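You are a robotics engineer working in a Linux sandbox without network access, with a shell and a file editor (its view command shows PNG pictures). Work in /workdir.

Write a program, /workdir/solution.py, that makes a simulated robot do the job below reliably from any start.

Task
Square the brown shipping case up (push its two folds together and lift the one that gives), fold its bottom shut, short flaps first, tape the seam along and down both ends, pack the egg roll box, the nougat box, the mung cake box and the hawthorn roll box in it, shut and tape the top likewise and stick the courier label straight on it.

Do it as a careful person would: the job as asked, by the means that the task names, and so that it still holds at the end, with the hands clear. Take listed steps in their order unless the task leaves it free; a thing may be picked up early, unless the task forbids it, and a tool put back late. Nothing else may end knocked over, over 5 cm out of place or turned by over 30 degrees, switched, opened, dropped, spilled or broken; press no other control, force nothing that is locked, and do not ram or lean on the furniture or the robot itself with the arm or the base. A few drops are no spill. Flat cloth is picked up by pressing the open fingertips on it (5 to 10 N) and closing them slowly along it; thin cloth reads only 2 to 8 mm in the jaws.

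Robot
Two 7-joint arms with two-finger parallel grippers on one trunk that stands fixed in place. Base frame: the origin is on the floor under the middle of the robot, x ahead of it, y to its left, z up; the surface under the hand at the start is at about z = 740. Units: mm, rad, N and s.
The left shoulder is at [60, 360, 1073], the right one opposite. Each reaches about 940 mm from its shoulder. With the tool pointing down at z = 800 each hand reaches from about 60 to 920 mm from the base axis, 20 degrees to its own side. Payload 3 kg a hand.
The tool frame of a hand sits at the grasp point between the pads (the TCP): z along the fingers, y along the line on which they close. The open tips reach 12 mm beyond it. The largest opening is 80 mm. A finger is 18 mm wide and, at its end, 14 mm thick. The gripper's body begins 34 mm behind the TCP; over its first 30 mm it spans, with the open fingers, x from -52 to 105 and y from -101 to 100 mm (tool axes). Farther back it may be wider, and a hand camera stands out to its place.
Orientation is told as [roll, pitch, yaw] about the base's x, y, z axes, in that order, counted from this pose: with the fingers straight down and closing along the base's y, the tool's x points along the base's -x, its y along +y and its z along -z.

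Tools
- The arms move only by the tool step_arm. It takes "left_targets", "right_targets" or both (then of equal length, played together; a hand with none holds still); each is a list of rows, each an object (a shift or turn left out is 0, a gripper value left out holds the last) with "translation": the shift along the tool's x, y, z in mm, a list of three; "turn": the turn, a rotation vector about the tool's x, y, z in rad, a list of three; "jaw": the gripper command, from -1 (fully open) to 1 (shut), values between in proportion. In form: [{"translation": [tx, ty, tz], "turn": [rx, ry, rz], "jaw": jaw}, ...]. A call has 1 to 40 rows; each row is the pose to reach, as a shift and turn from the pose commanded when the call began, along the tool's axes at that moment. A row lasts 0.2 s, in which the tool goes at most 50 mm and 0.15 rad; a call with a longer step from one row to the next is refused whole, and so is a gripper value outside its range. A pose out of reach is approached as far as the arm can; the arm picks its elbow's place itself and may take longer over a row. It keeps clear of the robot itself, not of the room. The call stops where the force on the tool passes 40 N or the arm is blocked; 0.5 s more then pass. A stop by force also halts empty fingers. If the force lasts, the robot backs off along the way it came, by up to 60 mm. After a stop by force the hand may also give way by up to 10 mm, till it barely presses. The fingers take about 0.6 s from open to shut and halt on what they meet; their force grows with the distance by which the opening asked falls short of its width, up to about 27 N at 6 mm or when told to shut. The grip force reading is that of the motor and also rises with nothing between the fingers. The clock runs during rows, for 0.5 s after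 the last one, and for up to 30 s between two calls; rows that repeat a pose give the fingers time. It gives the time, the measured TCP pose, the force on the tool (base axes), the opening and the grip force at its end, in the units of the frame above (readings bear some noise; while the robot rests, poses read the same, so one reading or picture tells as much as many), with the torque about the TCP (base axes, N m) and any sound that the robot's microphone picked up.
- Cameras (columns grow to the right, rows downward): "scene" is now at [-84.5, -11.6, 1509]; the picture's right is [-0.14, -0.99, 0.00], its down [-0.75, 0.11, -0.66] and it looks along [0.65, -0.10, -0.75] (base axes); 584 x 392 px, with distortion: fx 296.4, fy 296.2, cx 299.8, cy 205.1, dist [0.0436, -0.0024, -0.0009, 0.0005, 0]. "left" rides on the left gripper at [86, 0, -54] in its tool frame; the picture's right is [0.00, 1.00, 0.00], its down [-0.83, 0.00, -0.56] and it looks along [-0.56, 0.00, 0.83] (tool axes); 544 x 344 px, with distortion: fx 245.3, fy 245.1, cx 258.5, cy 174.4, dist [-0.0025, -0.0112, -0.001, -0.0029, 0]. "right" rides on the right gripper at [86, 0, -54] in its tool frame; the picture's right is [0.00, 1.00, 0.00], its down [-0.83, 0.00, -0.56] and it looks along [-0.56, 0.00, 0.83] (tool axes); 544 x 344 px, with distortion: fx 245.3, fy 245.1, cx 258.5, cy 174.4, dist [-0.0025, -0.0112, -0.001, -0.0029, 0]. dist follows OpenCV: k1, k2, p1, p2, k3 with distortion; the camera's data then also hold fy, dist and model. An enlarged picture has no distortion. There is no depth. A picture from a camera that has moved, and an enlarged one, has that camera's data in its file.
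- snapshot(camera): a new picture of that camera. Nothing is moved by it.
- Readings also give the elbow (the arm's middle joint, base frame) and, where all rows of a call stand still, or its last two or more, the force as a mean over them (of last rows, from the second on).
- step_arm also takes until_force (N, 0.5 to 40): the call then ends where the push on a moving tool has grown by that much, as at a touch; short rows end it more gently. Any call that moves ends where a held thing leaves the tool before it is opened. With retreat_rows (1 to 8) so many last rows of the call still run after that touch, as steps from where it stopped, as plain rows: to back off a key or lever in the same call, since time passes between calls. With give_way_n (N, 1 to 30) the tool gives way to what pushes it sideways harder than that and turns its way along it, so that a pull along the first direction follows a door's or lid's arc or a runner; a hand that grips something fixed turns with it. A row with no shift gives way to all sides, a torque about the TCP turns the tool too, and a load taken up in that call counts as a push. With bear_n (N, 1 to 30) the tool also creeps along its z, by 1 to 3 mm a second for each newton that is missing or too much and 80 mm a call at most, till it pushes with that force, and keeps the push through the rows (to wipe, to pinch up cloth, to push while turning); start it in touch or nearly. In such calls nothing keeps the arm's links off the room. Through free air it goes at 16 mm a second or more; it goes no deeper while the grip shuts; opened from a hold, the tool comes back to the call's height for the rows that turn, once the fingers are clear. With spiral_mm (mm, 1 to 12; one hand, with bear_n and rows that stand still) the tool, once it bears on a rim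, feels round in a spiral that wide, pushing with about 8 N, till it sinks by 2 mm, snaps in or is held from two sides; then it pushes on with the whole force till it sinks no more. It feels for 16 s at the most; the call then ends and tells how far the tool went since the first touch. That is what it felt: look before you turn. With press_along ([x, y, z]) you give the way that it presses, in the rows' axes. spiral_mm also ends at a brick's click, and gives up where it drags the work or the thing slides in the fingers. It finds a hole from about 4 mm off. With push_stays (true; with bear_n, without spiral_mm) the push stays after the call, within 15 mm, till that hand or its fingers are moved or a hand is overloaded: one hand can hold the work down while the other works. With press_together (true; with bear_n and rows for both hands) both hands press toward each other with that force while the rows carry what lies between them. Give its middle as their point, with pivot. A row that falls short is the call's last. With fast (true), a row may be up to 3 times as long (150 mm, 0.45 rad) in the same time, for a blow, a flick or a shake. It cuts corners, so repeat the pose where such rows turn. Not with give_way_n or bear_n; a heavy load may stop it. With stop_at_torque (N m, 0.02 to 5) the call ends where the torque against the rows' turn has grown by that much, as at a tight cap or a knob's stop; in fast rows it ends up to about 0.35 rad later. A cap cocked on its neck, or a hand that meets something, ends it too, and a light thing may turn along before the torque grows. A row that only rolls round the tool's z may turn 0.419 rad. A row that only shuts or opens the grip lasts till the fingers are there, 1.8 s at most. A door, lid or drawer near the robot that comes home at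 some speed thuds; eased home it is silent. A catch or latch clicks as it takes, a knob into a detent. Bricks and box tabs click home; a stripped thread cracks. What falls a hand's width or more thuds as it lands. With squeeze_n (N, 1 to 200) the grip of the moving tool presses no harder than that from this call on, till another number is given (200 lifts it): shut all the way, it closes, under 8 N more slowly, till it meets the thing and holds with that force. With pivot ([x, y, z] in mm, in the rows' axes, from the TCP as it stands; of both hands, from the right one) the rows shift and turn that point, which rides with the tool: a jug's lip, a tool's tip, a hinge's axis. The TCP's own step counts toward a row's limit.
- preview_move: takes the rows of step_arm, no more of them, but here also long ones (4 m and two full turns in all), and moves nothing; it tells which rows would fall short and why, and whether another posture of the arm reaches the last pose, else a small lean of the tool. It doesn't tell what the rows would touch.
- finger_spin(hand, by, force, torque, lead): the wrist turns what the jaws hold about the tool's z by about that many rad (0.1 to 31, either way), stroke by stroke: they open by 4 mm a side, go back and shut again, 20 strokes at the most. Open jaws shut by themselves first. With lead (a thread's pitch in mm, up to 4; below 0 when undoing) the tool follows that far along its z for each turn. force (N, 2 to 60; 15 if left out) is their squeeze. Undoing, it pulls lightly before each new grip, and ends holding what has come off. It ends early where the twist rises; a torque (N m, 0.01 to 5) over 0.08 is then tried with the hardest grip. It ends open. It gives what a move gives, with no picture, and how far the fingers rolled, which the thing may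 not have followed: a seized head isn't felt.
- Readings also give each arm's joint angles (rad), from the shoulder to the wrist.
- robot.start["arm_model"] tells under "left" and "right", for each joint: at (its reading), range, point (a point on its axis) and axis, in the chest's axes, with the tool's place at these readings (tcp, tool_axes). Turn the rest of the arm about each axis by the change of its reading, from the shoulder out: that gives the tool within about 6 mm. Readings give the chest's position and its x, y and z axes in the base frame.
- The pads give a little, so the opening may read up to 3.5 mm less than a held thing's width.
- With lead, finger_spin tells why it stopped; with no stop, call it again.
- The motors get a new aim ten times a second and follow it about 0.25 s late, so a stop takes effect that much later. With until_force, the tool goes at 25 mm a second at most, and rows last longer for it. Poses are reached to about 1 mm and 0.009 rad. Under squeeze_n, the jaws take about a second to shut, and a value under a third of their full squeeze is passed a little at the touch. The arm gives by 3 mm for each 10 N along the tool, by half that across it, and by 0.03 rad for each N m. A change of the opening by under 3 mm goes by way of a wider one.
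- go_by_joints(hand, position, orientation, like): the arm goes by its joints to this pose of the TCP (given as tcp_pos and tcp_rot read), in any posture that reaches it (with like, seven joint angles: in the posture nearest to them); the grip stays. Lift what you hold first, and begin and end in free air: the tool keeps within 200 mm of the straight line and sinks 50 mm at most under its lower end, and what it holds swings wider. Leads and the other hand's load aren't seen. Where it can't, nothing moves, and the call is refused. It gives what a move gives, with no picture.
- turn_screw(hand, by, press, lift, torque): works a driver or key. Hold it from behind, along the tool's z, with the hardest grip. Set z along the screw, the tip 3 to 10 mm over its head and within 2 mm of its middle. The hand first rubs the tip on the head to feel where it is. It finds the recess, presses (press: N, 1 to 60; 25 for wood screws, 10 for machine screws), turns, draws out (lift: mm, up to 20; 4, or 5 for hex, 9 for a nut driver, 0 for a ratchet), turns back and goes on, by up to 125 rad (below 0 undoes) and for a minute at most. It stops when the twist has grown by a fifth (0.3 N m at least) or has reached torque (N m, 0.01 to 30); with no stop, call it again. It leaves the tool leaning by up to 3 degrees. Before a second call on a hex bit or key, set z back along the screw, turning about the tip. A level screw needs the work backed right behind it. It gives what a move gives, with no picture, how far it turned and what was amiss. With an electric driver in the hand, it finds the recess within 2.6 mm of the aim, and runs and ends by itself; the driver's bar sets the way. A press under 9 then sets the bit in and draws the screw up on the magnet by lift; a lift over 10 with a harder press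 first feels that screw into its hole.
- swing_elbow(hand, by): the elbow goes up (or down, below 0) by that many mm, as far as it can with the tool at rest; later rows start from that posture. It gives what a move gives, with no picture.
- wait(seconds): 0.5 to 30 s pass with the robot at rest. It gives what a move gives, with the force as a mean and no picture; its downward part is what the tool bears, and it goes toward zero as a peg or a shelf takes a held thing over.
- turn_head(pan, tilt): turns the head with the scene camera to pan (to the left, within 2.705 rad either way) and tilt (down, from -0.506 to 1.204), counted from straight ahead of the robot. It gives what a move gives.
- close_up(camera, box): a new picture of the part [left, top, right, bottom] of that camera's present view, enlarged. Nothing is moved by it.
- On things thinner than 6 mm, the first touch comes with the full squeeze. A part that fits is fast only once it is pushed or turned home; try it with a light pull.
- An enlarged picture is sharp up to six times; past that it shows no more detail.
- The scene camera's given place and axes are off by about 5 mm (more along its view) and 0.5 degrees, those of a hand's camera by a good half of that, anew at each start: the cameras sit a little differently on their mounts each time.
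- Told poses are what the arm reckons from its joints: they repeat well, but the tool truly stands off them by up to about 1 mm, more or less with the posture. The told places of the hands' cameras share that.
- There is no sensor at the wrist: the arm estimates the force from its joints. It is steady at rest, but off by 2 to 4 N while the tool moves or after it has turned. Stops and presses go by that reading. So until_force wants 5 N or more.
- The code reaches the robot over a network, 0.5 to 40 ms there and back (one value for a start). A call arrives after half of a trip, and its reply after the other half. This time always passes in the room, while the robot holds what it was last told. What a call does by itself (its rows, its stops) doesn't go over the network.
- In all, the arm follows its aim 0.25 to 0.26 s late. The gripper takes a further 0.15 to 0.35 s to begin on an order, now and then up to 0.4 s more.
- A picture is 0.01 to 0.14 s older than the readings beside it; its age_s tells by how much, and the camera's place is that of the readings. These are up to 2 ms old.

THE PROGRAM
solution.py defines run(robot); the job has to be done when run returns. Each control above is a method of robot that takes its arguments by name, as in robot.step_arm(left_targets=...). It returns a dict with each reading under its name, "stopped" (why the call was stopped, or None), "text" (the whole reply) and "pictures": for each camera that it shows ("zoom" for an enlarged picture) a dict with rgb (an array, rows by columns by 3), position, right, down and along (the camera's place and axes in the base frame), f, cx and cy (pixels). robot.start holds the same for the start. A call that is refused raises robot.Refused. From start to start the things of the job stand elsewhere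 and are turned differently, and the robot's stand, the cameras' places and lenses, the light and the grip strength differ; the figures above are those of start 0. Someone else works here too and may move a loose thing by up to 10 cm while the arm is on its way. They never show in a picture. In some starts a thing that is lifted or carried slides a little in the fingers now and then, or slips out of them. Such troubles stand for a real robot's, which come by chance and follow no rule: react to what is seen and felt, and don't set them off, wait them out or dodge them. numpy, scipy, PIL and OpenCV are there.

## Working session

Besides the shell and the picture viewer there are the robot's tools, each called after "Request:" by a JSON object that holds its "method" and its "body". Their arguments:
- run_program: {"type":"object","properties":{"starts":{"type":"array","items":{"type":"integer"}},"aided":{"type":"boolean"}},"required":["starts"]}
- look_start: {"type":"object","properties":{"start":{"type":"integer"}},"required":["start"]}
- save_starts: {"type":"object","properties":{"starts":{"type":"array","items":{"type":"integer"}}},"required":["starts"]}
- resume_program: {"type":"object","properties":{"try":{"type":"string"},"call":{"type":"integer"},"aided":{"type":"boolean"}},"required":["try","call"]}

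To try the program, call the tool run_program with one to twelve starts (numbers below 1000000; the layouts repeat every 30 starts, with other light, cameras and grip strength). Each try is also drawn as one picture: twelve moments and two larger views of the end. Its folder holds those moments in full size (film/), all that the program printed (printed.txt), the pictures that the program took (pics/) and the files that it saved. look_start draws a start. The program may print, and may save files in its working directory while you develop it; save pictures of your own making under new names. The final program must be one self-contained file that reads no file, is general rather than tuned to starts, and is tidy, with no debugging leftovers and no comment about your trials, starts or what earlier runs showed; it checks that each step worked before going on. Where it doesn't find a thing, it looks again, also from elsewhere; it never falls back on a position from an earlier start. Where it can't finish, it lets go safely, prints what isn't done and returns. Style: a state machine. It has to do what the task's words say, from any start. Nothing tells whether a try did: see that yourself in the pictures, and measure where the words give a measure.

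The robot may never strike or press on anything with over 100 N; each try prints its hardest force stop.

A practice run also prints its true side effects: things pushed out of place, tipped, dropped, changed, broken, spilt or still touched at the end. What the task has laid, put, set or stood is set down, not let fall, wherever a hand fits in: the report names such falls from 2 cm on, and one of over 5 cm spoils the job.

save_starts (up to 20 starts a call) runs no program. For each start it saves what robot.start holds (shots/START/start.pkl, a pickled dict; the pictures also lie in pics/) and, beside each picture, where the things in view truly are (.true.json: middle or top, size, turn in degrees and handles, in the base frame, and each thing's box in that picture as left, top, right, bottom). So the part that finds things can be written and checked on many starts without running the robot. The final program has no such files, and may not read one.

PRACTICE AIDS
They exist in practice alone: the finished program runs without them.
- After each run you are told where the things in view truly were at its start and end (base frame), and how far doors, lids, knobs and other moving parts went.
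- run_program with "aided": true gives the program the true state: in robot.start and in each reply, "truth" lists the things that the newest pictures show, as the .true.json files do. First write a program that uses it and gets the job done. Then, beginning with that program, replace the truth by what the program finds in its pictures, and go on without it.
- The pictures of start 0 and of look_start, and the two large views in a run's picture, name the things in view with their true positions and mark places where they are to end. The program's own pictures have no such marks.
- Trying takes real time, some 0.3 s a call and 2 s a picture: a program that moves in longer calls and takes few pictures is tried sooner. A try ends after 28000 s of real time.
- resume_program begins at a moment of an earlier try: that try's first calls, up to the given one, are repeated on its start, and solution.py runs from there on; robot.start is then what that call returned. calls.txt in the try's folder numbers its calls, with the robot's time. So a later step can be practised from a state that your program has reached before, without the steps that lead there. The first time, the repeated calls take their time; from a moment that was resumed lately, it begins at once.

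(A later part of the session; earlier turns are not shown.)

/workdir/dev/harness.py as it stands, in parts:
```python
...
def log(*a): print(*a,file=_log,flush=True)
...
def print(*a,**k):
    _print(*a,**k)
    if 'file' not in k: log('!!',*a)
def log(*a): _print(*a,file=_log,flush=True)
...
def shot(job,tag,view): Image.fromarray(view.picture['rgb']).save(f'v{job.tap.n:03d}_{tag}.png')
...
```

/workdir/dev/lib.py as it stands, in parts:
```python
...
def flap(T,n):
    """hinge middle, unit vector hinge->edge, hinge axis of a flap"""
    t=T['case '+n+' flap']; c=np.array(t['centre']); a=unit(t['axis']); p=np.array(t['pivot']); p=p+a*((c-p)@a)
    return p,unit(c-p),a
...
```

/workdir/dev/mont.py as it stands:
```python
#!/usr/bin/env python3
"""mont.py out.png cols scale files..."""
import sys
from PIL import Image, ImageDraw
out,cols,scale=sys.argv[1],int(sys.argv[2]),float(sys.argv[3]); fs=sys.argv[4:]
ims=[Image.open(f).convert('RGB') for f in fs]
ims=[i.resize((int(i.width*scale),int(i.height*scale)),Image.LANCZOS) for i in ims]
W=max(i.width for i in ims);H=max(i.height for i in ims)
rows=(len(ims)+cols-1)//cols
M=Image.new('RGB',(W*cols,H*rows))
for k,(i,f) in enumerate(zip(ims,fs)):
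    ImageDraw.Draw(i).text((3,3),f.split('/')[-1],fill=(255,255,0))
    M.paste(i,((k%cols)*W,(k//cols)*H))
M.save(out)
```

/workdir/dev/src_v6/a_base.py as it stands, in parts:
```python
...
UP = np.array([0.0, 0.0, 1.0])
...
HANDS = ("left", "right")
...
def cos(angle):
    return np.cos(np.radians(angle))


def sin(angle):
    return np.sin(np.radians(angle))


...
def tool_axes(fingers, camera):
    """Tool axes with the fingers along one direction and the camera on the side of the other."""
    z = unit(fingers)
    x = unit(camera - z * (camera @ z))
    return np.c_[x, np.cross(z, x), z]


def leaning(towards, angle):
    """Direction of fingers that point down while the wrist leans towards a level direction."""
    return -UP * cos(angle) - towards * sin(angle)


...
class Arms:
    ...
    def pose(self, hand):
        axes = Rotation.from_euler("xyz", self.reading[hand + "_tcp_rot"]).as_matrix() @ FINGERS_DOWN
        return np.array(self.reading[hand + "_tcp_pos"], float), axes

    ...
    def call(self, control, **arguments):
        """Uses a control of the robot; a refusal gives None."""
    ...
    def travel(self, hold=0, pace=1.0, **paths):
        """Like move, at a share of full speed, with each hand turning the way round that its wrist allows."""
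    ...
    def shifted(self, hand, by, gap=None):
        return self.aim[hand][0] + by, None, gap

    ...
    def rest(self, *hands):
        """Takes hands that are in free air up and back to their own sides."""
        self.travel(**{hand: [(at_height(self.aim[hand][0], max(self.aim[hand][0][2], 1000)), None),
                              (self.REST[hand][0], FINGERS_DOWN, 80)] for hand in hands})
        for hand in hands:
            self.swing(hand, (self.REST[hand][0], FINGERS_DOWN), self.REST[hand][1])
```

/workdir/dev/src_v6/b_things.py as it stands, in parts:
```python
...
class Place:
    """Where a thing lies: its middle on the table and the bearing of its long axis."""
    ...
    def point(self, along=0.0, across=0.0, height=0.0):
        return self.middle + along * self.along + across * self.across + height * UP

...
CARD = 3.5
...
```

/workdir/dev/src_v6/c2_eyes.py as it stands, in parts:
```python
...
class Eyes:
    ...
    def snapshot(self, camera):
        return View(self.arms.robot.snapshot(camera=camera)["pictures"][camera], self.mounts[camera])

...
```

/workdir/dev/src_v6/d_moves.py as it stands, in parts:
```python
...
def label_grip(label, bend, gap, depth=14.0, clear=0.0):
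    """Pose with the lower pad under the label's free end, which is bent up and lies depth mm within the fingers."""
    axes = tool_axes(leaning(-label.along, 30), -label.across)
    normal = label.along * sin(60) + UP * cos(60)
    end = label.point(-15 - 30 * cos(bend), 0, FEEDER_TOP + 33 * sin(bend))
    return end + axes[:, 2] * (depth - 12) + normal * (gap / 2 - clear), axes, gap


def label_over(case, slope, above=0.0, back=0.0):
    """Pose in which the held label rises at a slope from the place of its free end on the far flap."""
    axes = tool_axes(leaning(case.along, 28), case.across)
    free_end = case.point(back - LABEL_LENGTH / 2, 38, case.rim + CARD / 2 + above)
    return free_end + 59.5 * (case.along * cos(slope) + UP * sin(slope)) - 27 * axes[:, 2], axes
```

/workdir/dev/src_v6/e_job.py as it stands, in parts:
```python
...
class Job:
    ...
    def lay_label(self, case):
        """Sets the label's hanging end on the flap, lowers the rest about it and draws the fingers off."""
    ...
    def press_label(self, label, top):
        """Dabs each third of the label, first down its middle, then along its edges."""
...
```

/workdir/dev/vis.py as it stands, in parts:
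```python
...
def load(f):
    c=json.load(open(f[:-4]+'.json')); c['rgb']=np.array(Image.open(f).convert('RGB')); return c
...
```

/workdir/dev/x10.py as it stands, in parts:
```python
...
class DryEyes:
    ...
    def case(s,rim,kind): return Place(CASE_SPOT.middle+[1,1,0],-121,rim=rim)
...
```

Request:
{"method": "run_program", "body": {"starts": [1,2,3,12,13], "aided": true}}

```text
start 1: the program ran to its end; ended at 5 s after 7 calls; force stops 0; side effects: none; picture: runs/079_start1/film.png
truly, at the start (base frame, mm): brown shipping case middle [487.0, -141.0, 742.0], turned -67.0 degrees; egg roll box middle [569.0, 226.0, 767.0], turned -87.0 degrees; brown shipping case inside top [446.0, -159.0, 818.0], turned -67.0 degrees; nougat box middle [485.0, 226.0, 763.0], turned -92.0 degrees; mung cake box middle [569.0, 108.0, 765.0], turned -93.0 degrees; hawthorn roll box middle [485.0, 108.0, 766.0], turned -88.0 degrees; courier label middle [725.0, -110.0, 815.0], turned -82.0 degrees; green order tray middle [527.0, 167.0, 746.0], turned -180.0 degrees; brown shipping case back bottom flap middle [465.0, -314.0, 751.0], turned to 0.0 degrees (shut 90.0, open 0.0); brown shipping case back wall middle [546.0, -279.0, 751.0], turned to 178.0 degrees (shut 90.0, open 0.0); brown shipping case front bottom flap middle [405.0, -177.0, 742.0], turned to 0.0 degrees (shut 90.0, open 0.0); brown shipping case left bottom flap middle [395.0, -143.0, 748.0], turned to 0.0 degrees (shut 90.0, open 0.0); brown shipping case back top flap middle [628.0, -244.0, 751.0], turned to 0.0 degrees (shut 90.0, open 0.0); brown shipping case left wall middle [473.0, -109.0, 748.0], turned to 2.0 degrees (shut 90.0, open 0.0); red tape gun middle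 [534.0, -469.0, 769.0], turned -11.0 degrees; brown shipping case front top flap middle [568.0, -106.0, 742.0], turned to 0.0 degrees (shut 90.0, open 0.0)
truly, at the end (base frame, mm): brown shipping case middle [487.0, -141.0, 742.0], turned -67.0 degrees; egg roll box middle [569.0, 226.0, 767.0], turned -87.0 degrees; brown shipping case inside top [446.0, -159.0, 818.0], turned -67.0 degrees; nougat box middle [485.0, 226.0, 763.0], turned -92.0 degrees; mung cake box middle [569.0, 108.0, 765.0], turned -93.0 degrees; hawthorn roll box middle [485.0, 108.0, 766.0], turned -88.0 degrees; courier label middle [725.0, -110.0, 815.0], turned -82.0 degrees; red tape gun middle [534.0, -469.0, 769.0], turned -11.0 degrees; brown shipping case back bottom flap middle [465.0, -314.0, 751.0], turned to 0.0 degrees (shut 90.0, open 0.0); green order tray middle [527.0, 167.0, 746.0], turned -180.0 degrees; brown shipping case back wall middle [546.0, -279.0, 751.0], turned to 178.0 degrees (shut 90.0, open 0.0); brown shipping case back top flap middle [628.0, -244.0, 751.0], turned to 0.0 degrees (shut 90.0, open 0.0); brown shipping case front bottom flap middle [405.0, -177.0, 742.0], turned to 0.0 degrees (shut 90.0, open 0.0); brown shipping case left bottom flap middle [395.0, -143.0, 748.0], turned to 0.0 degrees (shut 90.0, open 0.0)
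truly, parts that move: brown shipping case back bottom flap turns from 90 (shut) to 0 (open) degrees: 0 at the start, 0 to 0 on the way, 0 at the end; brown shipping case back wall turns from 90 (shut) to 0 (open) degrees: 178 at the start, 178 to 178 on the way, 178 at the end; brown shipping case front bottom flap turns from 90 (shut) to 0 (open) degrees: 0 at the start, 0 to 0 on the way, 0 at the end; brown shipping case left bottom flap turns from 90 (shut) to 0 (open) degrees: 0 at the start, 0 to 0 on the way, 0 at the end; brown shipping case back top flap turns from 90 (shut) to 0 (open) degrees: 0 at the start, 0 to 0 on the way, 0 at the end; brown shipping case left wall turns from 90 (shut) to 0 (open) degrees: 2 at the start, 2 to 2 on the way, 2 at the end; brown shipping case front top flap turns from 90 (shut) to 0 (open) degrees: 0 at the start, 0 to 0 on the way, 0 at the end

start 2: the program ran to its end; ended at 42 s after 23 calls; force stops 0; side effects: order label is still touched; picture: runs/079_start2/film.png
truly, at the start (base frame, mm): egg roll box middle [758.0, 6.0, 767.0], turned 149.0 degrees; brown shipping case inside top [436.0, -193.0, 818.0], turned -105.0 degrees; nougat box middle [805.0, 75.0, 763.0], turned 144.0 degrees; mung cake box middle [660.0, 72.0, 765.0], turned 143.0 degrees; hawthorn roll box middle [708.0, 141.0, 766.0], turned 148.0 degrees; courier label middle [756.0, -147.0, 815.0], turned -98.0 degrees; brown shipping case front top flap middle [565.0, -228.0, 742.0], turned to 0.0 degrees (shut 90.0, open 0.0); brown shipping case left top flap middle [570.0, -193.0, 748.0], turned to 0.0 degrees (shut 90.0, open 0.0); brown shipping case left wall middle [488.0, -171.0, 748.0], turned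 to 2.0 degrees (shut 90.0, open 0.0); brown shipping case back top flap middle [525.0, -373.0, 751.0], turned to 0.0 degrees (shut 90.0, open 0.0); brown shipping case back wall middle [439.0, -349.0, 751.0], turned to 178.0 degrees (shut 90.0, open 0.0); brown shipping case left bottom flap middle [406.0, -148.0, 748.0], turned to 0.0 degrees (shut 90.0, open 0.0); brown shipping case front bottom flap middle [393.0, -181.0, 742.0], turned to 0.0 degrees (shut 90.0, open 0.0); brown shipping case back bottom flap middle [353.0, -325.0, 751.0], turned to 0.0 degrees (shut 90.0, open 0.0); red tape gun middle [550.0, -521.0, 769.0], turned 6.0 degrees; label feeder middle [794.0, -152.0, 777.0], turned -98.0 degrees
truly, at the end (base frame, mm): brown shipping case middle [415.0, -286.0, 755.0], turned -94.0 degrees; egg roll box middle [758.0, 6.0, 767.0], turned 149.0 degrees; brown shipping case inside top [371.0, -274.0, 832.0], turned -94.0 degrees; nougat box middle [805.0, 75.0, 763.0], turned 144.0 degrees; mung cake box middle [660.0, 72.0, 765.0], turned 143.0 degrees; hawthorn roll box middle [708.0, 141.0, 766.0], turned 148.0 degrees; courier label middle [402.0, -461.0, 816.0], turned -4.0 degrees; brown shipping case back wall middle [405.0, -433.0, 784.0], turned to 177.8 degrees (shut 90.0, open 0.0); brown shipping case back top flap middle [494.0, -439.0, 784.0], turned to 0.0 degrees (shut 90.0, open 0.0); brown shipping case back bottom flap middle [316.0, -428.0, 784.0], turned to 0.0 degrees (shut 90.0, open 0.0); red tape gun middle [551.0, -525.0, 769.0], turned 10.0 degrees; brown shipping case front top flap middle [503.0, -292.0, 755.0], turned to 0.0 degrees (shut 90.0, open 0.0); brown shipping case front bottom flap middle [326.0, -280.0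, 755.0], turned to 0.0 degrees (shut 90.0, open 0.0); brown shipping case left wall middle [417.0, -250.0, 758.0], turned to 2.2 degrees (shut 90.0, open 0.0); brown shipping case left top flap middle [502.0, -256.0, 758.0], turned to 0.0 degrees (shut 90.0, open 0.0); brown shipping case left bottom flap middle [332.0, -245.0, 758.0], turned to 0.0 degrees (shut 90.0, open 0.0)
truly, parts that move: brown shipping case front top flap turns from 90 (shut) to 0 (open) degrees: 0 at the start, 0 to 0 on the way, 0 at the end; brown shipping case left top flap turns from 90 (shut) to 0 (open) degrees: 0 at the start, 0 to 0 on the way, 0 at the end; brown shipping case left wall turns from 90 (shut) to 0 (open) degrees: 2 at the start, 2 to 2.2 on the way, 2.2 at the end; brown shipping case back top flap turns from 90 (shut) to 0 (open) degrees: 0 at the start, 0 to 0 on the way, 0 at the end; brown shipping case back wall turns from 90 (shut) to 0 (open) degrees: 178 at the start, 177.8 to 178 on the way, 177.8 at the end; brown shipping case left bottom flap turns from 90 (shut) to 0 (open) degrees: 0 at the start, 0 to 0 on the way, 0 at the end; brown shipping case front bottom flap turns from 90 (shut) to 0 (open) degrees: 0 at the start, 0 to 0 on the way, 0 at the end; brown shipping case back bottom flap turns from 90 (shut) to 0 (open) degrees: 0 at the start, 0 to 0 on the way, 0 at the end

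start 3: the program ran to its end; ended at 6 s after 7 calls; force stops 0; side effects: none; picture: runs/079_start3/film.png
truly, at the start (base frame, mm): brown shipping case middle [496.0, -64.0, 742.0], turned -123.0 degrees; egg roll box middle [496.0, 334.0, 767.0], turned -109.0 degrees; brown shipping case inside top [459.0, -40.0, 818.0], turned -123.0 degrees; nougat box middle [418.0, 365.0, 763.0], turned -114.0 degrees; mung cake box middle [452.0, 224.0, 765.0], turned -115.0 degrees; hawthorn roll box middle [374.0, 256.0, 766.0], turned -110.0 degrees; courier label middle [698.0, -9.0, 815.0], turned -80.0 degrees; green order tray middle [435.0, 295.0, 746.0], turned 158.0 degrees; brown shipping case left top flap middle [586.0, -82.0, 748.0], turned to 0.0 degrees (shut 90.0, open 0.0); brown shipping case left wall middle [515.0, -35.0, 748.0], turned to 2.0 degrees (shut 90.0, open 0.0); brown shipping case front top flap middle [570.0, -113.0, 742.0], turned to 0.0 degrees (shut 90.0, open 0.0); brown shipping case left bottom flap middle [444.0, 12.0, 748.0], turned to 0.0 degrees (shut 90.0, open 0.0); brown shipping case back top flap middle [488.0, -238.0, 751.0], turned to 0.0 degrees (shut 90.0, open 0.0); brown shipping case back wall middle [414.0, -190.0, 751.0], turned to 178.0 degrees (shut 90.0, open 0.0); brown shipping case front bottom flap middle [422.0, -16.0, 742.0], turned to 0.0 degrees (shut 90.0, open 0.0); brown shipping case back bottom flap middle [340.0, -141.0, 751.0], turned to 0.0 degrees (shut 90.0, open 0.0)
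truly, at the end (base frame, mm): brown shipping case middle [496.0, -64.0, 742.0], turned -123.0 degrees; egg roll box middle [496.0, 334.0, 767.0], turned -109.0 degrees; brown shipping case inside top [459.0, -40.0, 818.0], turned -123.0 degrees; nougat box middle [418.0, 365.0, 763.0], turned -114.0 degrees; mung cake box middle [452.0, 224.0, 765.0], turned -115.0 degrees; hawthorn roll box middle [374.0, 256.0, 766.0], turned -110.0 degrees; courier label middle [698.0, -9.0, 815.0], turned -80.0 degrees; red tape gun middle [465.0, -416.0, 769.0], turned -12.0 degrees; green order tray middle [435.0, 295.0, 746.0], turned 158.0 degrees; brown shipping case right top flap middle [466.0, -266.0, 744.0], turned to -0.0 degrees (shut 90.0, open 0.0); brown shipping case back top flap middle [488.0, -238.0, 751.0], turned to 0.0 degrees (shut 90.0, open 0.0); brown shipping case right wall middle [394.0, -219.0, 744.0], turned to 2.0 degrees (shut 90.0, open 0.0); brown shipping case back wall middle [414.0, -190.0, 751.0], turned to 178.0 degrees (shut 90.0, open 0.0); shipping case leaflet middle [789.0, -375.0, 873.0], turned -99.0 degrees; brown shipping case right bottom flap middle [324.0, -172.0, 744.0], turned to -0.0 degrees (shut 90.0, open 0.0); brown shipping case left bottom flap middle [444.0, 12.0, 748.0], turned to 0.0 degrees (shut 90.0, open 0.0)
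truly, parts that move: brown shipping case left top flap turns from 90 (shut) to 0 (open) degrees: 0 at the start, 0 to 0 on the way, 0 at the end; brown shipping case left wall turns from 90 (shut) to 0 (open) degrees: 2 at the start, 2 to 2 on the way, 2 at the end; brown shipping case front top flap turns from 90 (shut) to 0 (open) degrees: 0 at the start, 0 to 0 on the way, 0 at the end; brown shipping case left bottom flap turns from 90 (shut) to 0 (open) degrees: 0 at the start, 0 to 0 on the way, 0 at the end; brown shipping case back top flap turns from 90 (shut) to 0 (open) degrees: 0 at the start, 0 to 0 on the way, 0 at the end; brown shipping case back wall turns from 90 (shut) to 0 (open) degrees: 178 at the start, 178 to 178 on the way, 178 at the end; brown shipping case front bottom flap turns from 90 (shut) to 0 (open) degrees: 0 at the start, 0 to 0 on the way, 0 at the end; brown shipping case back bottom flap turns from 90 (shut) to 0 (open) degrees: 0 at the start, 0 to 0 on the way, 0 at the end

start 12: the program ran to its end; ended at 6 s after 7 calls; force stops 0; side effects: none; picture: runs/079_start12/film.png
truly, at the start (base frame, mm): brown shipping case middle [502.0, -144.0, 742.0], turned -92.0 degrees; egg roll box middle [466.0, 271.0, 767.0], turned -29.0 degrees; brown shipping case inside top [457.0, -143.0, 818.0], turned -92.0 degrees; nougat box middle [421.0, 200.0, 763.0], turned -34.0 degrees; mung cake box middle [566.0, 209.0, 765.0], turned -35.0 degrees; hawthorn roll box middle [522.0, 138.0, 766.0], turned -30.0 degrees; courier label middle [763.0, -51.0, 815.0], turned -93.0 degrees; brown shipping case back top flap middle [587.0, -296.0, 751.0], turned to 0.0 degrees (shut 90.0, open 0.0); green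 order tray middle [494.0, 205.0, 746.0], turned -122.0 degrees; brown shipping case front top flap middle [591.0, -146.0, 742.0], turned to 0.0 degrees (shut 90.0, open 0.0); brown shipping case left top flap middle [588.0, -111.0, 748.0], turned to 0.0 degrees (shut 90.0, open 0.0); brown shipping case back wall middle [498.0, -294.0, 751.0], turned to 178.0 degrees (shut 90.0, open 0.0); brown shipping case left wall middle [503.0, -109.0, 748.0], turned to 2.0 degrees (shut 90.0, open 0.0); shipping case leaflet middle [867.0, -355.0, 873.0], turned -95.0 degrees; brown shipping case back bottom flap middle [409.0, -291.0, 751.0], turned to 0.0 degrees (shut 90.0, open 0.0); label feeder middle [801.0, -53.0, 777.0], turned -93.0 degrees
truly, at the end (base frame, mm): brown shipping case middle [502.0, -144.0, 742.0], turned -92.0 degrees; egg roll box middle [466.0, 271.0, 767.0], turned -29.0 degrees; brown shipping case inside top [457.0, -143.0, 818.0], turned -92.0 degrees; nougat box middle [421.0, 200.0, 763.0], turned -34.0 degrees; mung cake box middle [566.0, 209.0, 765.0], turned -35.0 degrees; hawthorn roll box middle [522.0, 138.0, 766.0], turned -30.0 degrees; courier label middle [763.0, -51.0, 815.0], turned -93.0 degrees; red tape gun middle [509.0, -470.0, 769.0], turned -4.0 degrees; brown shipping case right bottom flap middle [412.0, -326.0, 744.0], turned to -0.0 degrees (shut 90.0, open 0.0); green order tray middle [494.0, 205.0, 746.0], turned -122.0 degrees; brown shipping case right wall middle [497.0, -329.0, 744.0], turned to 2.0 degrees (shut 90.0, open 0.0); brown shipping case back bottom flap middle [409.0, -291.0, 751.0], turned to 0.0 degrees (shut 90.0, open 0.0); brown shipping case back wall middle [498.0, -294.0, 751.0], turned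 to 178.0 degrees (shut 90.0, open 0.0); brown shipping case back top flap middle [587.0, -296.0, 751.0], turned to 0.0 degrees (shut 90.0, open 0.0)
truly, parts that move: brown shipping case back top flap turns from 90 (shut) to 0 (open) degrees: 0 at the start, 0 to 0 on the way, 0 at the end; brown shipping case front top flap turns from 90 (shut) to 0 (open) degrees: 0 at the start, 0 to 0 on the way, 0 at the end; brown shipping case left top flap turns from 90 (shut) to 0 (open) degrees: 0 at the start, 0 to 0 on the way, 0 at the end; brown shipping case back wall turns from 90 (shut) to 0 (open) degrees: 178 at the start, 178 to 178 on the way, 178 at the end; brown shipping case left wall turns from 90 (shut) to 0 (open) degrees: 2 at the start, 2 to 2 on the way, 2 at the end; brown shipping case back bottom flap turns from 90 (shut) to 0 (open) degrees: 0 at the start, 0 to 0 on the way, 0 at the end; brown shipping case right bottom flap turns from 90 (shut) to 0 (open) degrees: -0 at the start, -0 to -0 on the way, -0 at the end; brown shipping case right wall turns from 90 (shut) to 0 (open) degrees: 2 at the start, 2 to 2 on the way, 2 at the end

start 13: the program ran to its end; ended at 167 s after 83 calls; force stops 3, the hardest at 46 N; side effects: order label is still touched; picture: runs/079_start13/film.png
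truly, at the start (base frame, mm): brown shipping case middle [463.0, -182.0, 742.0], turned -99.0 degrees; egg roll box middle [628.0, 230.0, 767.0], turned 127.0 degrees; brown shipping case inside top [419.0, -175.0, 818.0], turned -99.0 degrees; nougat box middle [698.0, 277.0, 763.0], turned 122.0 degrees; mung cake box middle [563.0, 328.0, 765.0], turned 121.0 degrees; hawthorn roll box middle [632.0, 375.0, 766.0], turned 126.0 degrees; courier label middle [713.0, -46.0, 815.0], turned -95.0 degrees; shipping case leaflet middle [803.0, -383.0, 873.0], turned -90.0 degrees; brown shipping case left top flap middle [553.0, -160.0, 748.0], turned to 0.0 degrees (shut 90.0, open 0.0); brown shipping case front top flap middle [551.0, -196.0, 742.0], turned to 0.0 degrees (shut 90.0, open 0.0); green order tray middle [630.0, 303.0, 746.0], turned 34.0 degrees; brown shipping case back top flap middle [528.0, -344.0, 751.0], turned to 0.0 degrees (shut 90.0, open 0.0); label feeder middle [751.0, -50.0, 777.0], turned -95.0 degrees; brown shipping case left wall middle [469.0, -147.0, 748.0], turned to 2.0 degrees (shut 90.0, open 0.0); brown shipping case back wall middle [440.0, -330.0, 751.0], turned to 178.0 degrees (shut 90.0, open 0.0); brown shipping case left bottom flap middle [385.0, -134.0, 748.0], turned to 0.0 degrees (shut 90.0, open 0.0)
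truly, at the end (base frame, mm): brown shipping case middle [467.0, -172.0, 742.0], turned -99.0 degrees; egg roll box middle [628.0, 230.0, 767.0], turned 127.0 degrees; brown shipping case inside top [423.0, -165.0, 818.0], turned -99.0 degrees; nougat box middle [698.0, 277.0, 763.0], turned 122.0 degrees; mung cake box middle [563.0, 328.0, 765.0], turned 121.0 degrees; hawthorn roll box middle [632.0, 375.0, 766.0], turned 126.0 degrees; courier label middle [439.0, -431.0, 798.0], turned -17.0 degrees; red tape gun middle [444.0, -548.0, 769.0], turned 0.0 degrees; brown shipping case right wall middle [440.0, -355.0, 744.0], turned to 2.0 degrees (shut 90.0, open 0.0); brown shipping case right bottom flap middle [356.0, -342.0, 744.0], turned to 0.0 degrees (shut 90.0, open 0.0); brown shipping case back wall middle [445.0, -320.0, 751.0], turned to 178.0 degrees (shut 90.0, open 0.0); brown shipping case right top flap middle [524.0, -367.0, 744.0], turned to 0.0 degrees (shut 90.0, open 0.0); brown shipping case back bottom flap middle [357.0, -307.0, 751.0], turned to 0.0 degrees (shut 90.0, open 0.0); brown shipping case back top flap middle [533.0, -333.0, 751.0], turned to 0.0 degrees (shut 90.0, open 0.0); brown shipping case front bottom flap middle [380.0, -158.0, 742.0], turned to 0.0 degrees (shut 90.0, open 0.0); brown shipping case front top flap middle [555.0, -185.0, 742.0], turned to 0.0 degrees (shut 90.0, open 0.0)
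truly, parts that move: brown shipping case left top flap turns from 90 (shut) to 0 (open) degrees: 0 at the start, 0 to 0 on the way, 0 at the end; brown shipping case front top flap turns from 90 (shut) to 0 (open) degrees: 0 at the start, 0 to 0 on the way, 0 at the end; brown shipping case back top flap turns from 90 (shut) to 0 (open) degrees: 0 at the start, 0 to 0 on the way, 0 at the end; brown shipping case left wall turns from 90 (shut) to 0 (open) degrees: 2 at the start, 2 to 2 on the way, 2 at the end; brown shipping case back wall turns from 90 (shut) to 0 (open) degrees: 178 at the start, 178 to 178 on the way, 178 at the end; brown shipping case left bottom flap turns from 90 (shut) to 0 (open) degrees: 0 at the start, 0 to 0 on the way, 0 at the end; brown shipping case back bottom flap turns from 90 (shut) to 0 (open) degrees: 0 at the start, 0 to 0 on the way, 0 at the end; brown shipping case front bottom flap turns from 90 (shut) to 0 (open) degrees: 0 at the start, 0 to 0 on the way, 0 at the end
Setback while sticking the label on: a move was cut short (stopped in row 22 (right hand): the force on the tool passed its limit at 45 N (the readings are from after the stop); the commanded pose is now the measured one).
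Setback while sticking the label on: a move was cut short (stopped in row 22 (right hand): the force on the tool passed its limit at 46 N (the readings are from after the stop); the commanded pose is now the measured one).
Setback while sticking the label on: a move was cut short (stopped in row 22 (right hand): the force on the tool passed its limit at 45 N (the readings are from after the stop); the commanded pose is now the measured one).
```

```bash
cd /workdir; tail -4 runs/079_start1/log.txt | cut -c1-150; for s in 2 13; do grep -A22 VARIANT runs/079_start$s/log.txt | head -24 | cut -c1-130 | sed 's/q\[[^]]*\]*//g' | grep -v "rest\|MOVED"; done;  python3 dev/mont.py /tmp/a.png 3 0.8 $(ls runs/079_start2/v0*.png | head -6)
```

```text
                                                                                    ~~~~~~~~~~~^^^^^^^^^^^^^^^^^^
KeyError: 'case left wall'

END {'name': 'courier label', 'centre': [725.0, -110.0, 815.0], 'size': [60.0, 90.0, 0.0], 'yaw': -82.0, 'tilt': 0, 'foot_top_z': [814.0, 816.0]} {'na
VARIANT 25 0
6 label R[ 700.8 -138.6 863.9] F[-0. -2. -1.] g45.9  
7 label R[ 710.8 -140.4 846.4] F[ 0. -2. -2.] g45.9  
8 label R[ 727.7 -143.1 822. ] F[ 1. -1. -2.] g45.9  
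9 label R[ 732.8 -144.2 832.4] F[ 1. -0. -2.] g0.4  
10 label R[ 732.4 -143.2 972.5] F[ 2. -1. -3.] g0.4  
11 label R[ 428.2 -388.2 842. ] F[ 4. -2. -2.] g0.4  
  LABEL a ([430.0, -375.0, 811.0], -15.0, 66, [771.0, 852.0])
  REACH 33.7413692668214
13 label R[ 419.9 -418.5 780.2] F[ 2. -3. -3.] g0.4  
  LABEL b ([427.0, -388.0, 772.0], -15.0, 21, [753.0, 791.0])
15 label R[ 419.9 -418.5 780.2] F[ 2. -3. -3.] g10.4  
16 label R[ 416.5 -429.7 780.9] F[ 2. -2. -3.] g10.4  
  LABEL c ([423.0, -403.0, 770.0], -16.0, 33, [753.0, 788.0])
18 label R[ 409.9 -455.3 782. ] F[ 2. -2. -3.] g10.4  
  LABEL d ([416.0, -428.0, 771.0], -16.0, 34, [753.0, 789.0])
20 label R[ 403.9 -477.2 838.7] F[ 2. -2. -4.] g10.4  
  LABEL e ([403.0, -462.0, 816.0], -4.0, 86, [786.0, 847.0])
VARIANT 14 1
6 label R[657.5 -40.9 863.7] F[1. 1. 0.] g46.0  
7 label R[667.7 -41.5 846.7] F[ 1. 2. -0.] g46.0  
8 label R[684.8 -43.6 821.7] F[ 0. 1. -1.] g46.0  
9 label R[684.4 -43.2 842. ] F[ 2. 1. -0.] g0.3  
10 label R[684. -43.3 981.8] F[ 0. 1. -0.] g0.3  
11 label R[ 434.2 -370.1 841. ] F[ 1. 1. -1.] g0.4  
  LABEL a ([438.0, -352.0, 801.0], -9.0, 66, [760.0, 842.0])
  REACH 44.068696372822295
13 label R[ 430.5 -402.4 794.3] F[ 2. -1. -1.] g0.4   STOP stopped in row 22 (right hand): the 
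!! Setback while sticking the label on: a move was cut short (stopped in row 22 (right hand): the force on the tool passed its lim
14 let_go R[ 425.3 -428. 920.6] F[ 3. 1. -1.] g0.4  
20 label  
--
```

View /tmp/a.png

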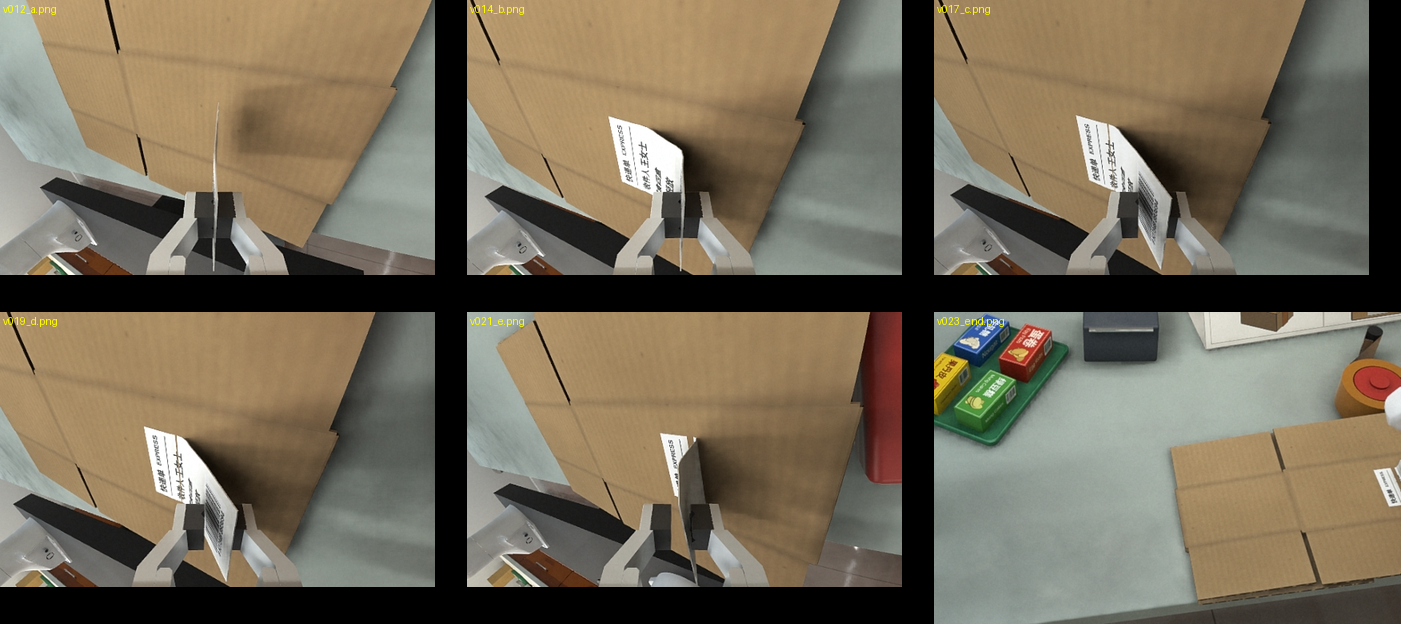

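```bash
cd /workdir; cat > dev/sub.py <<'E'
def sub(path, pairs):
    s=open(path).read()
    for a,b in pairs:
        assert s.count(a)==1,(path,a,s.count(a))
        s=s.replace(a,b)
    open(path,'w').write(s)
def between(path,a,b,new):
    s=open(path).read(); i=s.index(a); j=s.index(b,i) if b else len(s)
    open(path,'w').write(s[:i]+new+s[j:])
E
cat > /tmp/ed.py <<'E'
exec(open('dev/sub.py').read())
between('src/d_moves.py','def label_over(',None,'''def over_flap(case, along, height, lean=28.0, gap=0):
    """Pose of the right hand with the middle between its fingertips over the shut far flap."""
    axes = tool_axes(leaning(case.along, lean), case.across)
    return case.point(along, 38, case.rim + CARD / 2 + height) - 12 * axes[:, 2], axes, gap
''')
between('src/e_job.py','    def lay_label(','    def press_label(','''    def lay_label(self, case):
        """Sets the label's hanging end on the flap and lowers the rest about it.

        The upper finger then holds the label down while the lower one, to which the glue clings, opens away from it."""
        arms = self.arms
        arms.travel(right=[over_flap(case, -10, 137), over_flap(case, -10, 78)])
        arms.move(right=[over_flap(case, 59.5 * cos(slope) - 38, 59.5 * sin(slope) + 14.3) for slope in range(62, 0, -10)],
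                  step=4, hold=2)
        arms.move(right=[over_flap(case, 22, height, lean, gap) for height, lean, gap in
                         ((16, 20, 8), (13.5, 12, 16), (8.5, 3, 24), (2.5, -6, 30), (-1, -6, 30))], step=2, twist=3, hold=2)
        arms.move(right=[over_flap(case, 22 + more / 2, more / 20 - 1, -6, 30 + more) for more in range(5, 31, 5)], step=1, hold=3)
        arms.move(right=[arms.shifted("right", 10 * UP), arms.shifted("right", 60 * UP)], step=10)
        arms.rest("right")

''')
E
python3 /tmp/ed.py; cat > dev/z2.py <<'E'

def setup(job):
    arms=job.arms
    def see(tag):
        shot(job,tag,job.eyes.snapshot('right')); t=job.tap.now.get('courier label'); log('  LABEL',tag,t and (t['centre'],t['yaw'],t['tilt'],t['foot_top_z']))
    def label():
        arms.call("turn_head", pan=-0.15, tilt=0.85); arms.rest(*HANDS); f=job.eyes.snapshot('scene').picture['f']
        t=job.tap.now['courier label']; label=Place(t['centre'],t['yaw']+90)
        depth=25 if abs(f-F2)<.06 else 14 if abs(f-F32)<.06 else 29; log('VARIANT',depth)
        wall=Place([439,-349],-105); case=Place(wall.point(45,-38),wall.angle,rim=11)
        arms.travel(right=[(label_grip(label,0,46,-90,8)[0]+60*UP,label_grip(label,0,46)[1],46),label_grip(label, 0, 46, -35, 8)])
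        arms.move(right=label_grip(label, 0, 46, -15, 8))
        arms.move(right=label_grip(label, 0, 46, 14, 5), step=6, hold=1)
        arms.move(right=[label_grip(label, bend, 46, 14+(depth-14)*bend/60) for bend in range(0, 61, 15)]
                  + [label_grip(label, 60, gap, depth) for gap in (38, 30, 22, 14, 7, 0)], step=4, hold=5)
        arms.move(right=[arms.shifted("right", 25 * UP), arms.shifted("right", 140 * UP)], step=8)
        arms.travel(right=over_flap(case,-10,220)); see('a')
        t=job.tap.now.get('courier label'); log('  REACH',t and np.linalg.norm(t['centre']-arms.pose('right')[0]))
        move=arms.move
        def m(**k): r=move(**k); see('m'); return r
        arms.move=m; job.lay_label(case); arms.move=move
    job.label=label; job.TRIES=1
E
python3 - <<'E' >> dev/z2.py
import json,glob
print('F2,F32=',json.load(open('shots/2/pics/000_scene.json'))['f'],',',json.load(open(sorted(glob.glob('runs/076_start32/pics/*scene.json'))[0]))['f'])
E
tail -1 dev/z2.py; dev/b.sh label none 0 dev/z2.py
```

```text
F2,F32= 258.5 , 243.7
```

Request:
{"method": "run_program", "body": {"starts": [2,32,62], "aided": true}}

```text
start 2: the program ran to its end; ended at 59 s after 26 calls; force stops 0; side effects: none; picture: runs/080_start2/film.png
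truly, at the start (base frame, mm): egg roll box middle [758.0, 6.0, 767.0], turned 149.0 degrees; brown shipping case inside top [436.0, -193.0, 818.0], turned -105.0 degrees; nougat box middle [805.0, 75.0, 763.0], turned 144.0 degrees; mung cake box middle [660.0, 72.0, 765.0], turned 143.0 degrees; hawthorn roll box middle [708.0, 141.0, 766.0], turned 148.0 degrees; courier label middle [756.0, -147.0, 815.0], turned -98.0 degrees; brown shipping case front top flap middle [565.0, -228.0, 742.0], turned to 0.0 degrees (shut 90.0, open 0.0); brown shipping case left top flap middle [570.0, -193.0, 748.0], turned to 0.0 degrees (shut 90.0, open 0.0); brown shipping case left wall middle [488.0, -171.0, 748.0], turned to 2.0 degrees (shut 90.0, open 0.0); brown shipping case back top flap middle [525.0, -373.0, 751.0], turned to 0.0 degrees (shut 90.0, open 0.0); brown shipping case back wall middle [439.0, -349.0, 751.0], turned to 178.0 degrees (shut 90.0, open 0.0); brown shipping case left bottom flap middle [406.0, -148.0, 748.0], turned to 0.0 degrees (shut 90.0, open 0.0); brown shipping case front bottom flap middle [393.0, -181.0, 742.0], turned to 0.0 degrees (shut 90.0, open 0.0); brown shipping case back bottom flap middle [353.0, -325.0, 751.0], turned to 0.0 degrees (shut 90.0, open 0.0); red tape gun middle [550.0, -521.0, 769.0], turned 6.0 degrees; label feeder middle [794.0, -152.0, 777.0], turned -98.0 degrees
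truly, at the end (base frame, mm): brown shipping case middle [479.0, -205.0, 742.0], turned -105.0 degrees; egg roll box middle [758.0, 6.0, 767.0], turned 149.0 degrees; brown shipping case inside top [436.0, -194.0, 818.0], turned -105.0 degrees; nougat box middle [805.0, 75.0, 763.0], turned 144.0 degrees; mung cake box middle [660.0, 72.0, 765.0], turned 143.0 degrees; hawthorn roll box middle [708.0, 141.0, 766.0], turned 148.0 degrees; courier label middle [427.0, -395.0, 753.0], turned -15.0 degrees; red tape gun middle [550.0, -521.0, 769.0], turned 6.0 degrees; brown shipping case right wall middle [430.0, -384.0, 744.0], turned to 2.0 degrees (shut 90.0, open 0.0); brown shipping case back wall middle [439.0, -350.0, 751.0], turned to 178.0 degrees (shut 90.0, open 0.0); brown shipping case back top flap middle [525.0, -373.0, 751.0], turned to 0.0 degrees (shut 90.0, open 0.0); brown shipping case right bottom flap middle [348.0, -362.0, 744.0], turned to 0.0 degrees (shut 90.0, open 0.0); brown shipping case back bottom flap middle [354.0, -327.0, 751.0], turned to 0.0 degrees (shut 90.0, open 0.0); brown shipping case front top flap middle [565.0, -229.0, 742.0], turned to -0.0 degrees (shut 90.0, open 0.0); brown shipping case front bottom flap middle [393.0, -182.0, 742.0], turned to 0.0 degrees (shut 90.0, open 0.0); brown shipping case left wall middle [488.0, -171.0, 748.0], turned to 2.0 degrees (shut 90.0, open 0.0)
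truly, parts that move: brown shipping case front top flap turns from 90 (shut) to 0 (open) degrees: 0 at the start, 0 to 0 on the way, -0 at the end; brown shipping case left top flap turns from 90 (shut) to 0 (open) degrees: 0 at the start, 0 to 0 on the way, 0 at the end; brown shipping case left wall turns from 90 (shut) to 0 (open) degrees: 2 at the start, 2 to 2 on the way, 2 at the end; brown shipping case back top flap turns from 90 (shut) to 0 (open) degrees: 0 at the start, 0 to 0 on the way, 0 at the end; brown shipping case back wall turns from 90 (shut) to 0 (open) degrees: 178 at the start, 178 to 178 on the way, 178 at the end; brown shipping case left bottom flap turns from 90 (shut) to 0 (open) degrees: 0 at the start, 0 to 0 on the way, 0 at the end; brown shipping case front bottom flap turns from 90 (shut) to 0 (open) degrees: 0 at the start, 0 to 0 on the way, 0 at the end; brown shipping case back bottom flap turns from 90 (shut) to 0 (open) degrees: 0 at the start, 0 to 0 on the way, 0 at the end

start 32: the program ran to its end; ended at 58 s after 26 calls; force stops 0; side effects: none; picture: runs/080_start32/film.png
truly, at the start (base frame, mm): egg roll box middle [758.0, 6.0, 767.0], turned 149.0 degrees; brown shipping case inside top [436.0, -192.0, 818.0], turned -105.0 degrees; nougat box middle [805.0, 76.0, 763.0], turned 144.0 degrees; mung cake box middle [660.0, 72.0, 765.0], turned 143.0 degrees; hawthorn roll box middle [708.0, 142.0, 766.0], turned 148.0 degrees; courier label middle [756.0, -147.0, 815.0], turned -98.0 degrees; brown shipping case back top flap middle [525.0, -372.0, 751.0], turned to 0.0 degrees (shut 90.0, open 0.0); red tape gun middle [550.0, -521.0, 769.0], turned 6.0 degrees; brown shipping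 case back wall middle [439.0, -349.0, 751.0], turned to 178.0 degrees (shut 90.0, open 0.0); brown shipping case front top flap middle [565.0, -228.0, 742.0], turned to 0.0 degrees (shut 90.0, open 0.0); brown shipping case back bottom flap middle [354.0, -325.0, 751.0], turned to 0.0 degrees (shut 90.0, open 0.0); brown shipping case left top flap middle [570.0, -193.0, 748.0], turned to 0.0 degrees (shut 90.0, open 0.0); brown shipping case left wall middle [488.0, -170.0, 748.0], turned to 2.0 degrees (shut 90.0, open 0.0); shipping case leaflet middle [862.0, -492.0, 873.0], turned -85.0 degrees; brown shipping case front bottom flap middle [393.0, -181.0, 742.0], turned to 0.0 degrees (shut 90.0, open 0.0); brown shipping case left bottom flap middle [406.0, -148.0, 748.0], turned to 0.0 degrees (shut 90.0, open 0.0)
truly, at the end (base frame, mm): brown shipping case middle [481.0, -202.0, 742.0], turned -106.0 degrees; egg roll box middle [758.0, 6.0, 767.0], turned 149.0 degrees; brown shipping case inside top [439.0, -190.0, 818.0], turned -106.0 degrees; nougat box middle [805.0, 76.0, 763.0], turned 144.0 degrees; mung cake box middle [660.0, 72.0, 765.0], turned 143.0 degrees; hawthorn roll box middle [708.0, 142.0, 766.0], turned 148.0 degrees; courier label middle [429.0, -388.0, 753.0], turned -16.0 degrees; red tape gun middle [550.0, -521.0, 769.0], turned 6.0 degrees; brown shipping case right wall middle [430.0, -380.0, 744.0], turned to 2.0 degrees (shut 90.0, open 0.0); brown shipping case back wall middle [440.0, -346.0, 751.0], turned to 178.0 degrees (shut 90.0, open 0.0); brown shipping case back top flap middle [525.0, -371.0, 751.0], turned to 0.0 degrees (shut 90.0, open 0.0); brown shipping case right bottom flap middle [348.0, -356.0, 744.0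], turned to 0.1 degrees (shut 90.0, open 0.0); brown shipping case back bottom flap middle [354.0, -321.0, 751.0], turned to 0.0 degrees (shut 90.0, open 0.0); brown shipping case front top flap middle [567.0, -227.0, 742.0], turned to 0.0 degrees (shut 90.0, open 0.0); brown shipping case front bottom flap middle [396.0, -177.0, 742.0], turned to 0.1 degrees (shut 90.0, open 0.0); brown shipping case left wall middle [491.0, -168.0, 748.0], turned to 2.0 degrees (shut 90.0, open 0.0)
truly, parts that move: brown shipping case back top flap turns from 90 (shut) to 0 (open) degrees: 0 at the start, 0 to 0 on the way, 0 at the end; brown shipping case back wall turns from 90 (shut) to 0 (open) degrees: 178 at the start, 178 to 178 on the way, 178 at the end; brown shipping case front top flap turns from 90 (shut) to 0 (open) degrees: 0 at the start, 0 to 0 on the way, 0 at the end; brown shipping case back bottom flap turns from 90 (shut) to 0 (open) degrees: 0 at the start, 0 to 0 on the way, 0 at the end; brown shipping case left top flap turns from 90 (shut) to 0 (open) degrees: 0 at the start, 0 to 0 on the way, 0 at the end; brown shipping case left wall turns from 90 (shut) to 0 (open) degrees: 2 at the start, 2 to 2 on the way, 2 at the end; brown shipping case front bottom flap turns from 90 (shut) to 0 (open) degrees: 0 at the start, 0 to 0.1 on the way, 0.1 at the end; brown shipping case left bottom flap turns from 90 (shut) to 0 (open) degrees: 0 at the start, 0 to 0 on the way, 0 at the end

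start 62: the program ran to its end; ended at 57 s after 26 calls; force stops 0; side effects: none; picture: runs/080_start62/film.png
truly, at the start (base frame, mm): brown shipping case middle [479.0, -204.0, 742.0], turned -105.0 degrees; egg roll box middle [758.0, 6.0, 767.0], turned 149.0 degrees; brown shipping case inside top [436.0, -192.0, 818.0], turned -105.0 degrees; nougat box middle [805.0, 76.0, 763.0], turned 144.0 degrees; mung cake box middle [660.0, 72.0, 765.0], turned 143.0 degrees; hawthorn roll box middle [708.0, 142.0, 766.0], turned 148.0 degrees; courier label middle [756.0, -147.0, 815.0], turned -98.0 degrees; brown shipping case back wall middle [439.0, -349.0, 751.0], turned to 178.0 degrees (shut 90.0, open 0.0); brown shipping case back top flap middle [525.0, -372.0, 751.0], turned to 0.0 degrees (shut 90.0, open 0.0); brown shipping case back bottom flap middle [354.0, -325.0, 751.0], turned to 0.0 degrees (shut 90.0, open 0.0); brown shipping case left wall middle [488.0, -170.0, 748.0], turned to 2.0 degrees (shut 90.0, open 0.0); brown shipping case front top flap middle [565.0, -228.0, 742.0], turned to 0.0 degrees (shut 90.0, open 0.0); brown shipping case left top flap middle [570.0, -193.0, 748.0], turned to 0.0 degrees (shut 90.0, open 0.0); brown shipping case front bottom flap middle [393.0, -181.0, 742.0], turned to 0.0 degrees (shut 90.0, open 0.0); brown shipping case left bottom flap middle [406.0, -148.0, 748.0], turned to 0.0 degrees (shut 90.0, open 0.0); red tape gun middle [550.0, -521.0, 769.0], turned 6.0 degrees
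truly, at the end (base frame, mm): brown shipping case middle [480.0, -204.0, 742.0], turned -106.0 degrees; egg roll box middle [758.0, 6.0, 767.0], turned 149.0 degrees; brown shipping case inside top [437.0, -192.0, 818.0], turned -106.0 degrees; nougat box middle [805.0, 76.0, 763.0], turned 144.0 degrees; mung cake box middle [660.0, 72.0, 765.0], turned 143.0 degrees; hawthorn roll box middle [708.0, 142.0, 766.0], turned 148.0 degrees; courier label middle [431.0, -393.0, 753.0], turned -15.0 degrees; red tape gun middle [550.0, -521.0, 769.0], turned 6.0 degrees; brown shipping case right wall middle [430.0, -382.0, 744.0], turned to 2.0 degrees (shut 90.0, open 0.0); brown shipping case back wall middle [440.0, -348.0, 751.0], turned to 178.0 degrees (shut 90.0, open 0.0); brown shipping case back top flap middle [525.0, -372.0, 751.0], turned to 0.0 degrees (shut 90.0, open 0.0); brown shipping case right bottom flap middle [348.0, -359.0, 744.0], turned to 0.0 degrees (shut 90.0, open 0.0); brown shipping case back bottom flap middle [354.0, -324.0, 751.0], turned to 0.0 degrees (shut 90.0, open 0.0); brown shipping case front top flap middle [566.0, -228.0, 742.0], turned to 0.0 degrees (shut 90.0, open 0.0); brown shipping case front bottom flap middle [395.0, -180.0, 742.0], turned to 0.0 degrees (shut 90.0, open 0.0); brown shipping case left wall middle [490.0, -170.0, 748.0], turned to 2.0 degrees (shut 90.0, open 0.0)
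truly, parts that move: brown shipping case back wall turns from 90 (shut) to 0 (open) degrees: 178 at the start, 178 to 178 on the way, 178 at the end; brown shipping case back top flap turns from 90 (shut) to 0 (open) degrees: 0 at the start, 0 to 0 on the way, 0 at the end; brown shipping case back bottom flap turns from 90 (shut) to 0 (open) degrees: 0 at the start, 0 to 0 on the way, 0 at the end; brown shipping case left wall turns from 90 (shut) to 0 (open) degrees: 2 at the start, 2 to 2 on the way, 2 at the end; brown shipping case front top flap turns from 90 (shut) to 0 (open) degrees: 0 at the start, 0 to 0 on the way, 0 at the end; brown shipping case left top flap turns from 90 (shut) to 0 (open) degrees: 0 at the start, 0 to 0 on the way, 0 at the end; brown shipping case front bottom flap turns from 90 (shut) to 0 (open) degrees: 0 at the start, 0 to 0 on the way, 0 at the end; brown shipping case left bottom flap turns from 90 (shut) to 0 (open) degrees: 0 at the start, 0 to 0 on the way, 0 at the end
```

```bash
cd /workdir; for s in 2 32 62; do grep -A32 VARIANT runs/080_start$s/log.txt | cut -c1-110 | sed 's/q\[[^]]*\]*//g' | grep -v "rest\|MOVED\| label R\|END"; done;  python3 dev/mont.py /tmp/a.png 4 0.7 $(for s in 2 32 62; do ls runs/080_start$s/v0*_m.png | head -4; done)
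```

```text
VARIANT 25
  LABEL a ([430.0, -375.0, 953.0], -15.0, 66, [912.0, 994.0])
  REACH 32.782464824963995
13 lay_label R[ 428. -387.7 841.4] F[ 4. -2. -1.] g0.4  
14 m R[ 420.1 -418.5 779.6] F[ 2. -3. -3.] g0.4  
  LABEL m ([427.0, -388.0, 772.0], -16.0, 17, [753.0, 791.0])
16 m R[ 422.1 -412.3 765.4] F[ 2. -4. 2.] g29.6  
  LABEL m ([428.0, -389.0, 761.0], -15.0, 2, [749.0, 774.0])
18 m R[ 418.6 -425.7 766.6] F[ 4. -0. 3.] g60.7  
  LABEL m ([427.0, -394.0, 750.0], -15.0, 2, [748.0, 752.0])
20 m R[ 417.9 -426.8 825.2] F[ 4. -4. -2.] g60.7  
  LABEL m ([427.0, -395.0, 753.0], -15.0, 0, [753.0, 753.0])
== end at call 24 t 58.8 {}
VARIANT 14
  LABEL a ([434.0, -370.0, 942.0], -15.0, 67, [901.0, 983.0])
  REACH 45.126045694255154
13 lay_label R[ 427.8 -388.3 841. ] F[ 2. 1. -1.] g0.2  
14 m R[ 420.7 -418.3 779.9] F[ 1. -0. -0.] g0.2  
  LABEL m ([431.0, -383.0, 767.0], -15.0, 1, [753.0, 781.0])
16 m R[ 421.9 -412.5 765.2] F[-0. 1. 6.] g29.5  
  LABEL m ([429.0, -386.0, 759.0], -15.0, 2, [749.0, 769.0])
18 m R[ 418.6 -426.8 766.5] F[2. 3. 5.] g60.2  
  LABEL m ([429.0, -389.0, 750.0], -16.0, 2, [748.0, 752.0])
20 m R[ 417.6 -427.6 825.2] F[1. 2. 2.] g60.0  
  LABEL m ([429.0, -388.0, 753.0], -16.0, 0, [753.0, 753.0])
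== end at call 24 t 58.0 {}
VARIANT 29
  LABEL a ([437.0, -371.0, 946.0], -15.0, 64, [906.0, 987.0])
  REACH 41.716303767232354
13 lay_label R[ 428.6 -387.9 840.9] F[-1. -2. -3.] g0.4  
14 m R[ 420.4 -418.7 779.8] F[-0. -1. -2.] g0.4  
  LABEL m ([433.0, -386.0, 768.0], -15.0, 7, [753.0, 783.0])
16 m R[ 421.9 -412.4 765.2] F[-1. -2. 2.] g29.7  
  LABEL m ([432.0, -390.0, 761.0], -15.0, 2, [749.0, 773.0])
18 m R[ 418.8 -425.7 766.6] F[-0. 0. 2.] g59.8  
  LABEL m ([431.0, -393.0, 750.0], -15.0, 2, [748.0, 752.0])
20 m R[ 418.3 -427.1 824.7] F[ 0. 1. -3.] g59.7  
  LABEL m ([431.0, -393.0, 753.0], -15.0, 0, [753.0, 753.0])
== end at call 24 t 57.4 {}
```

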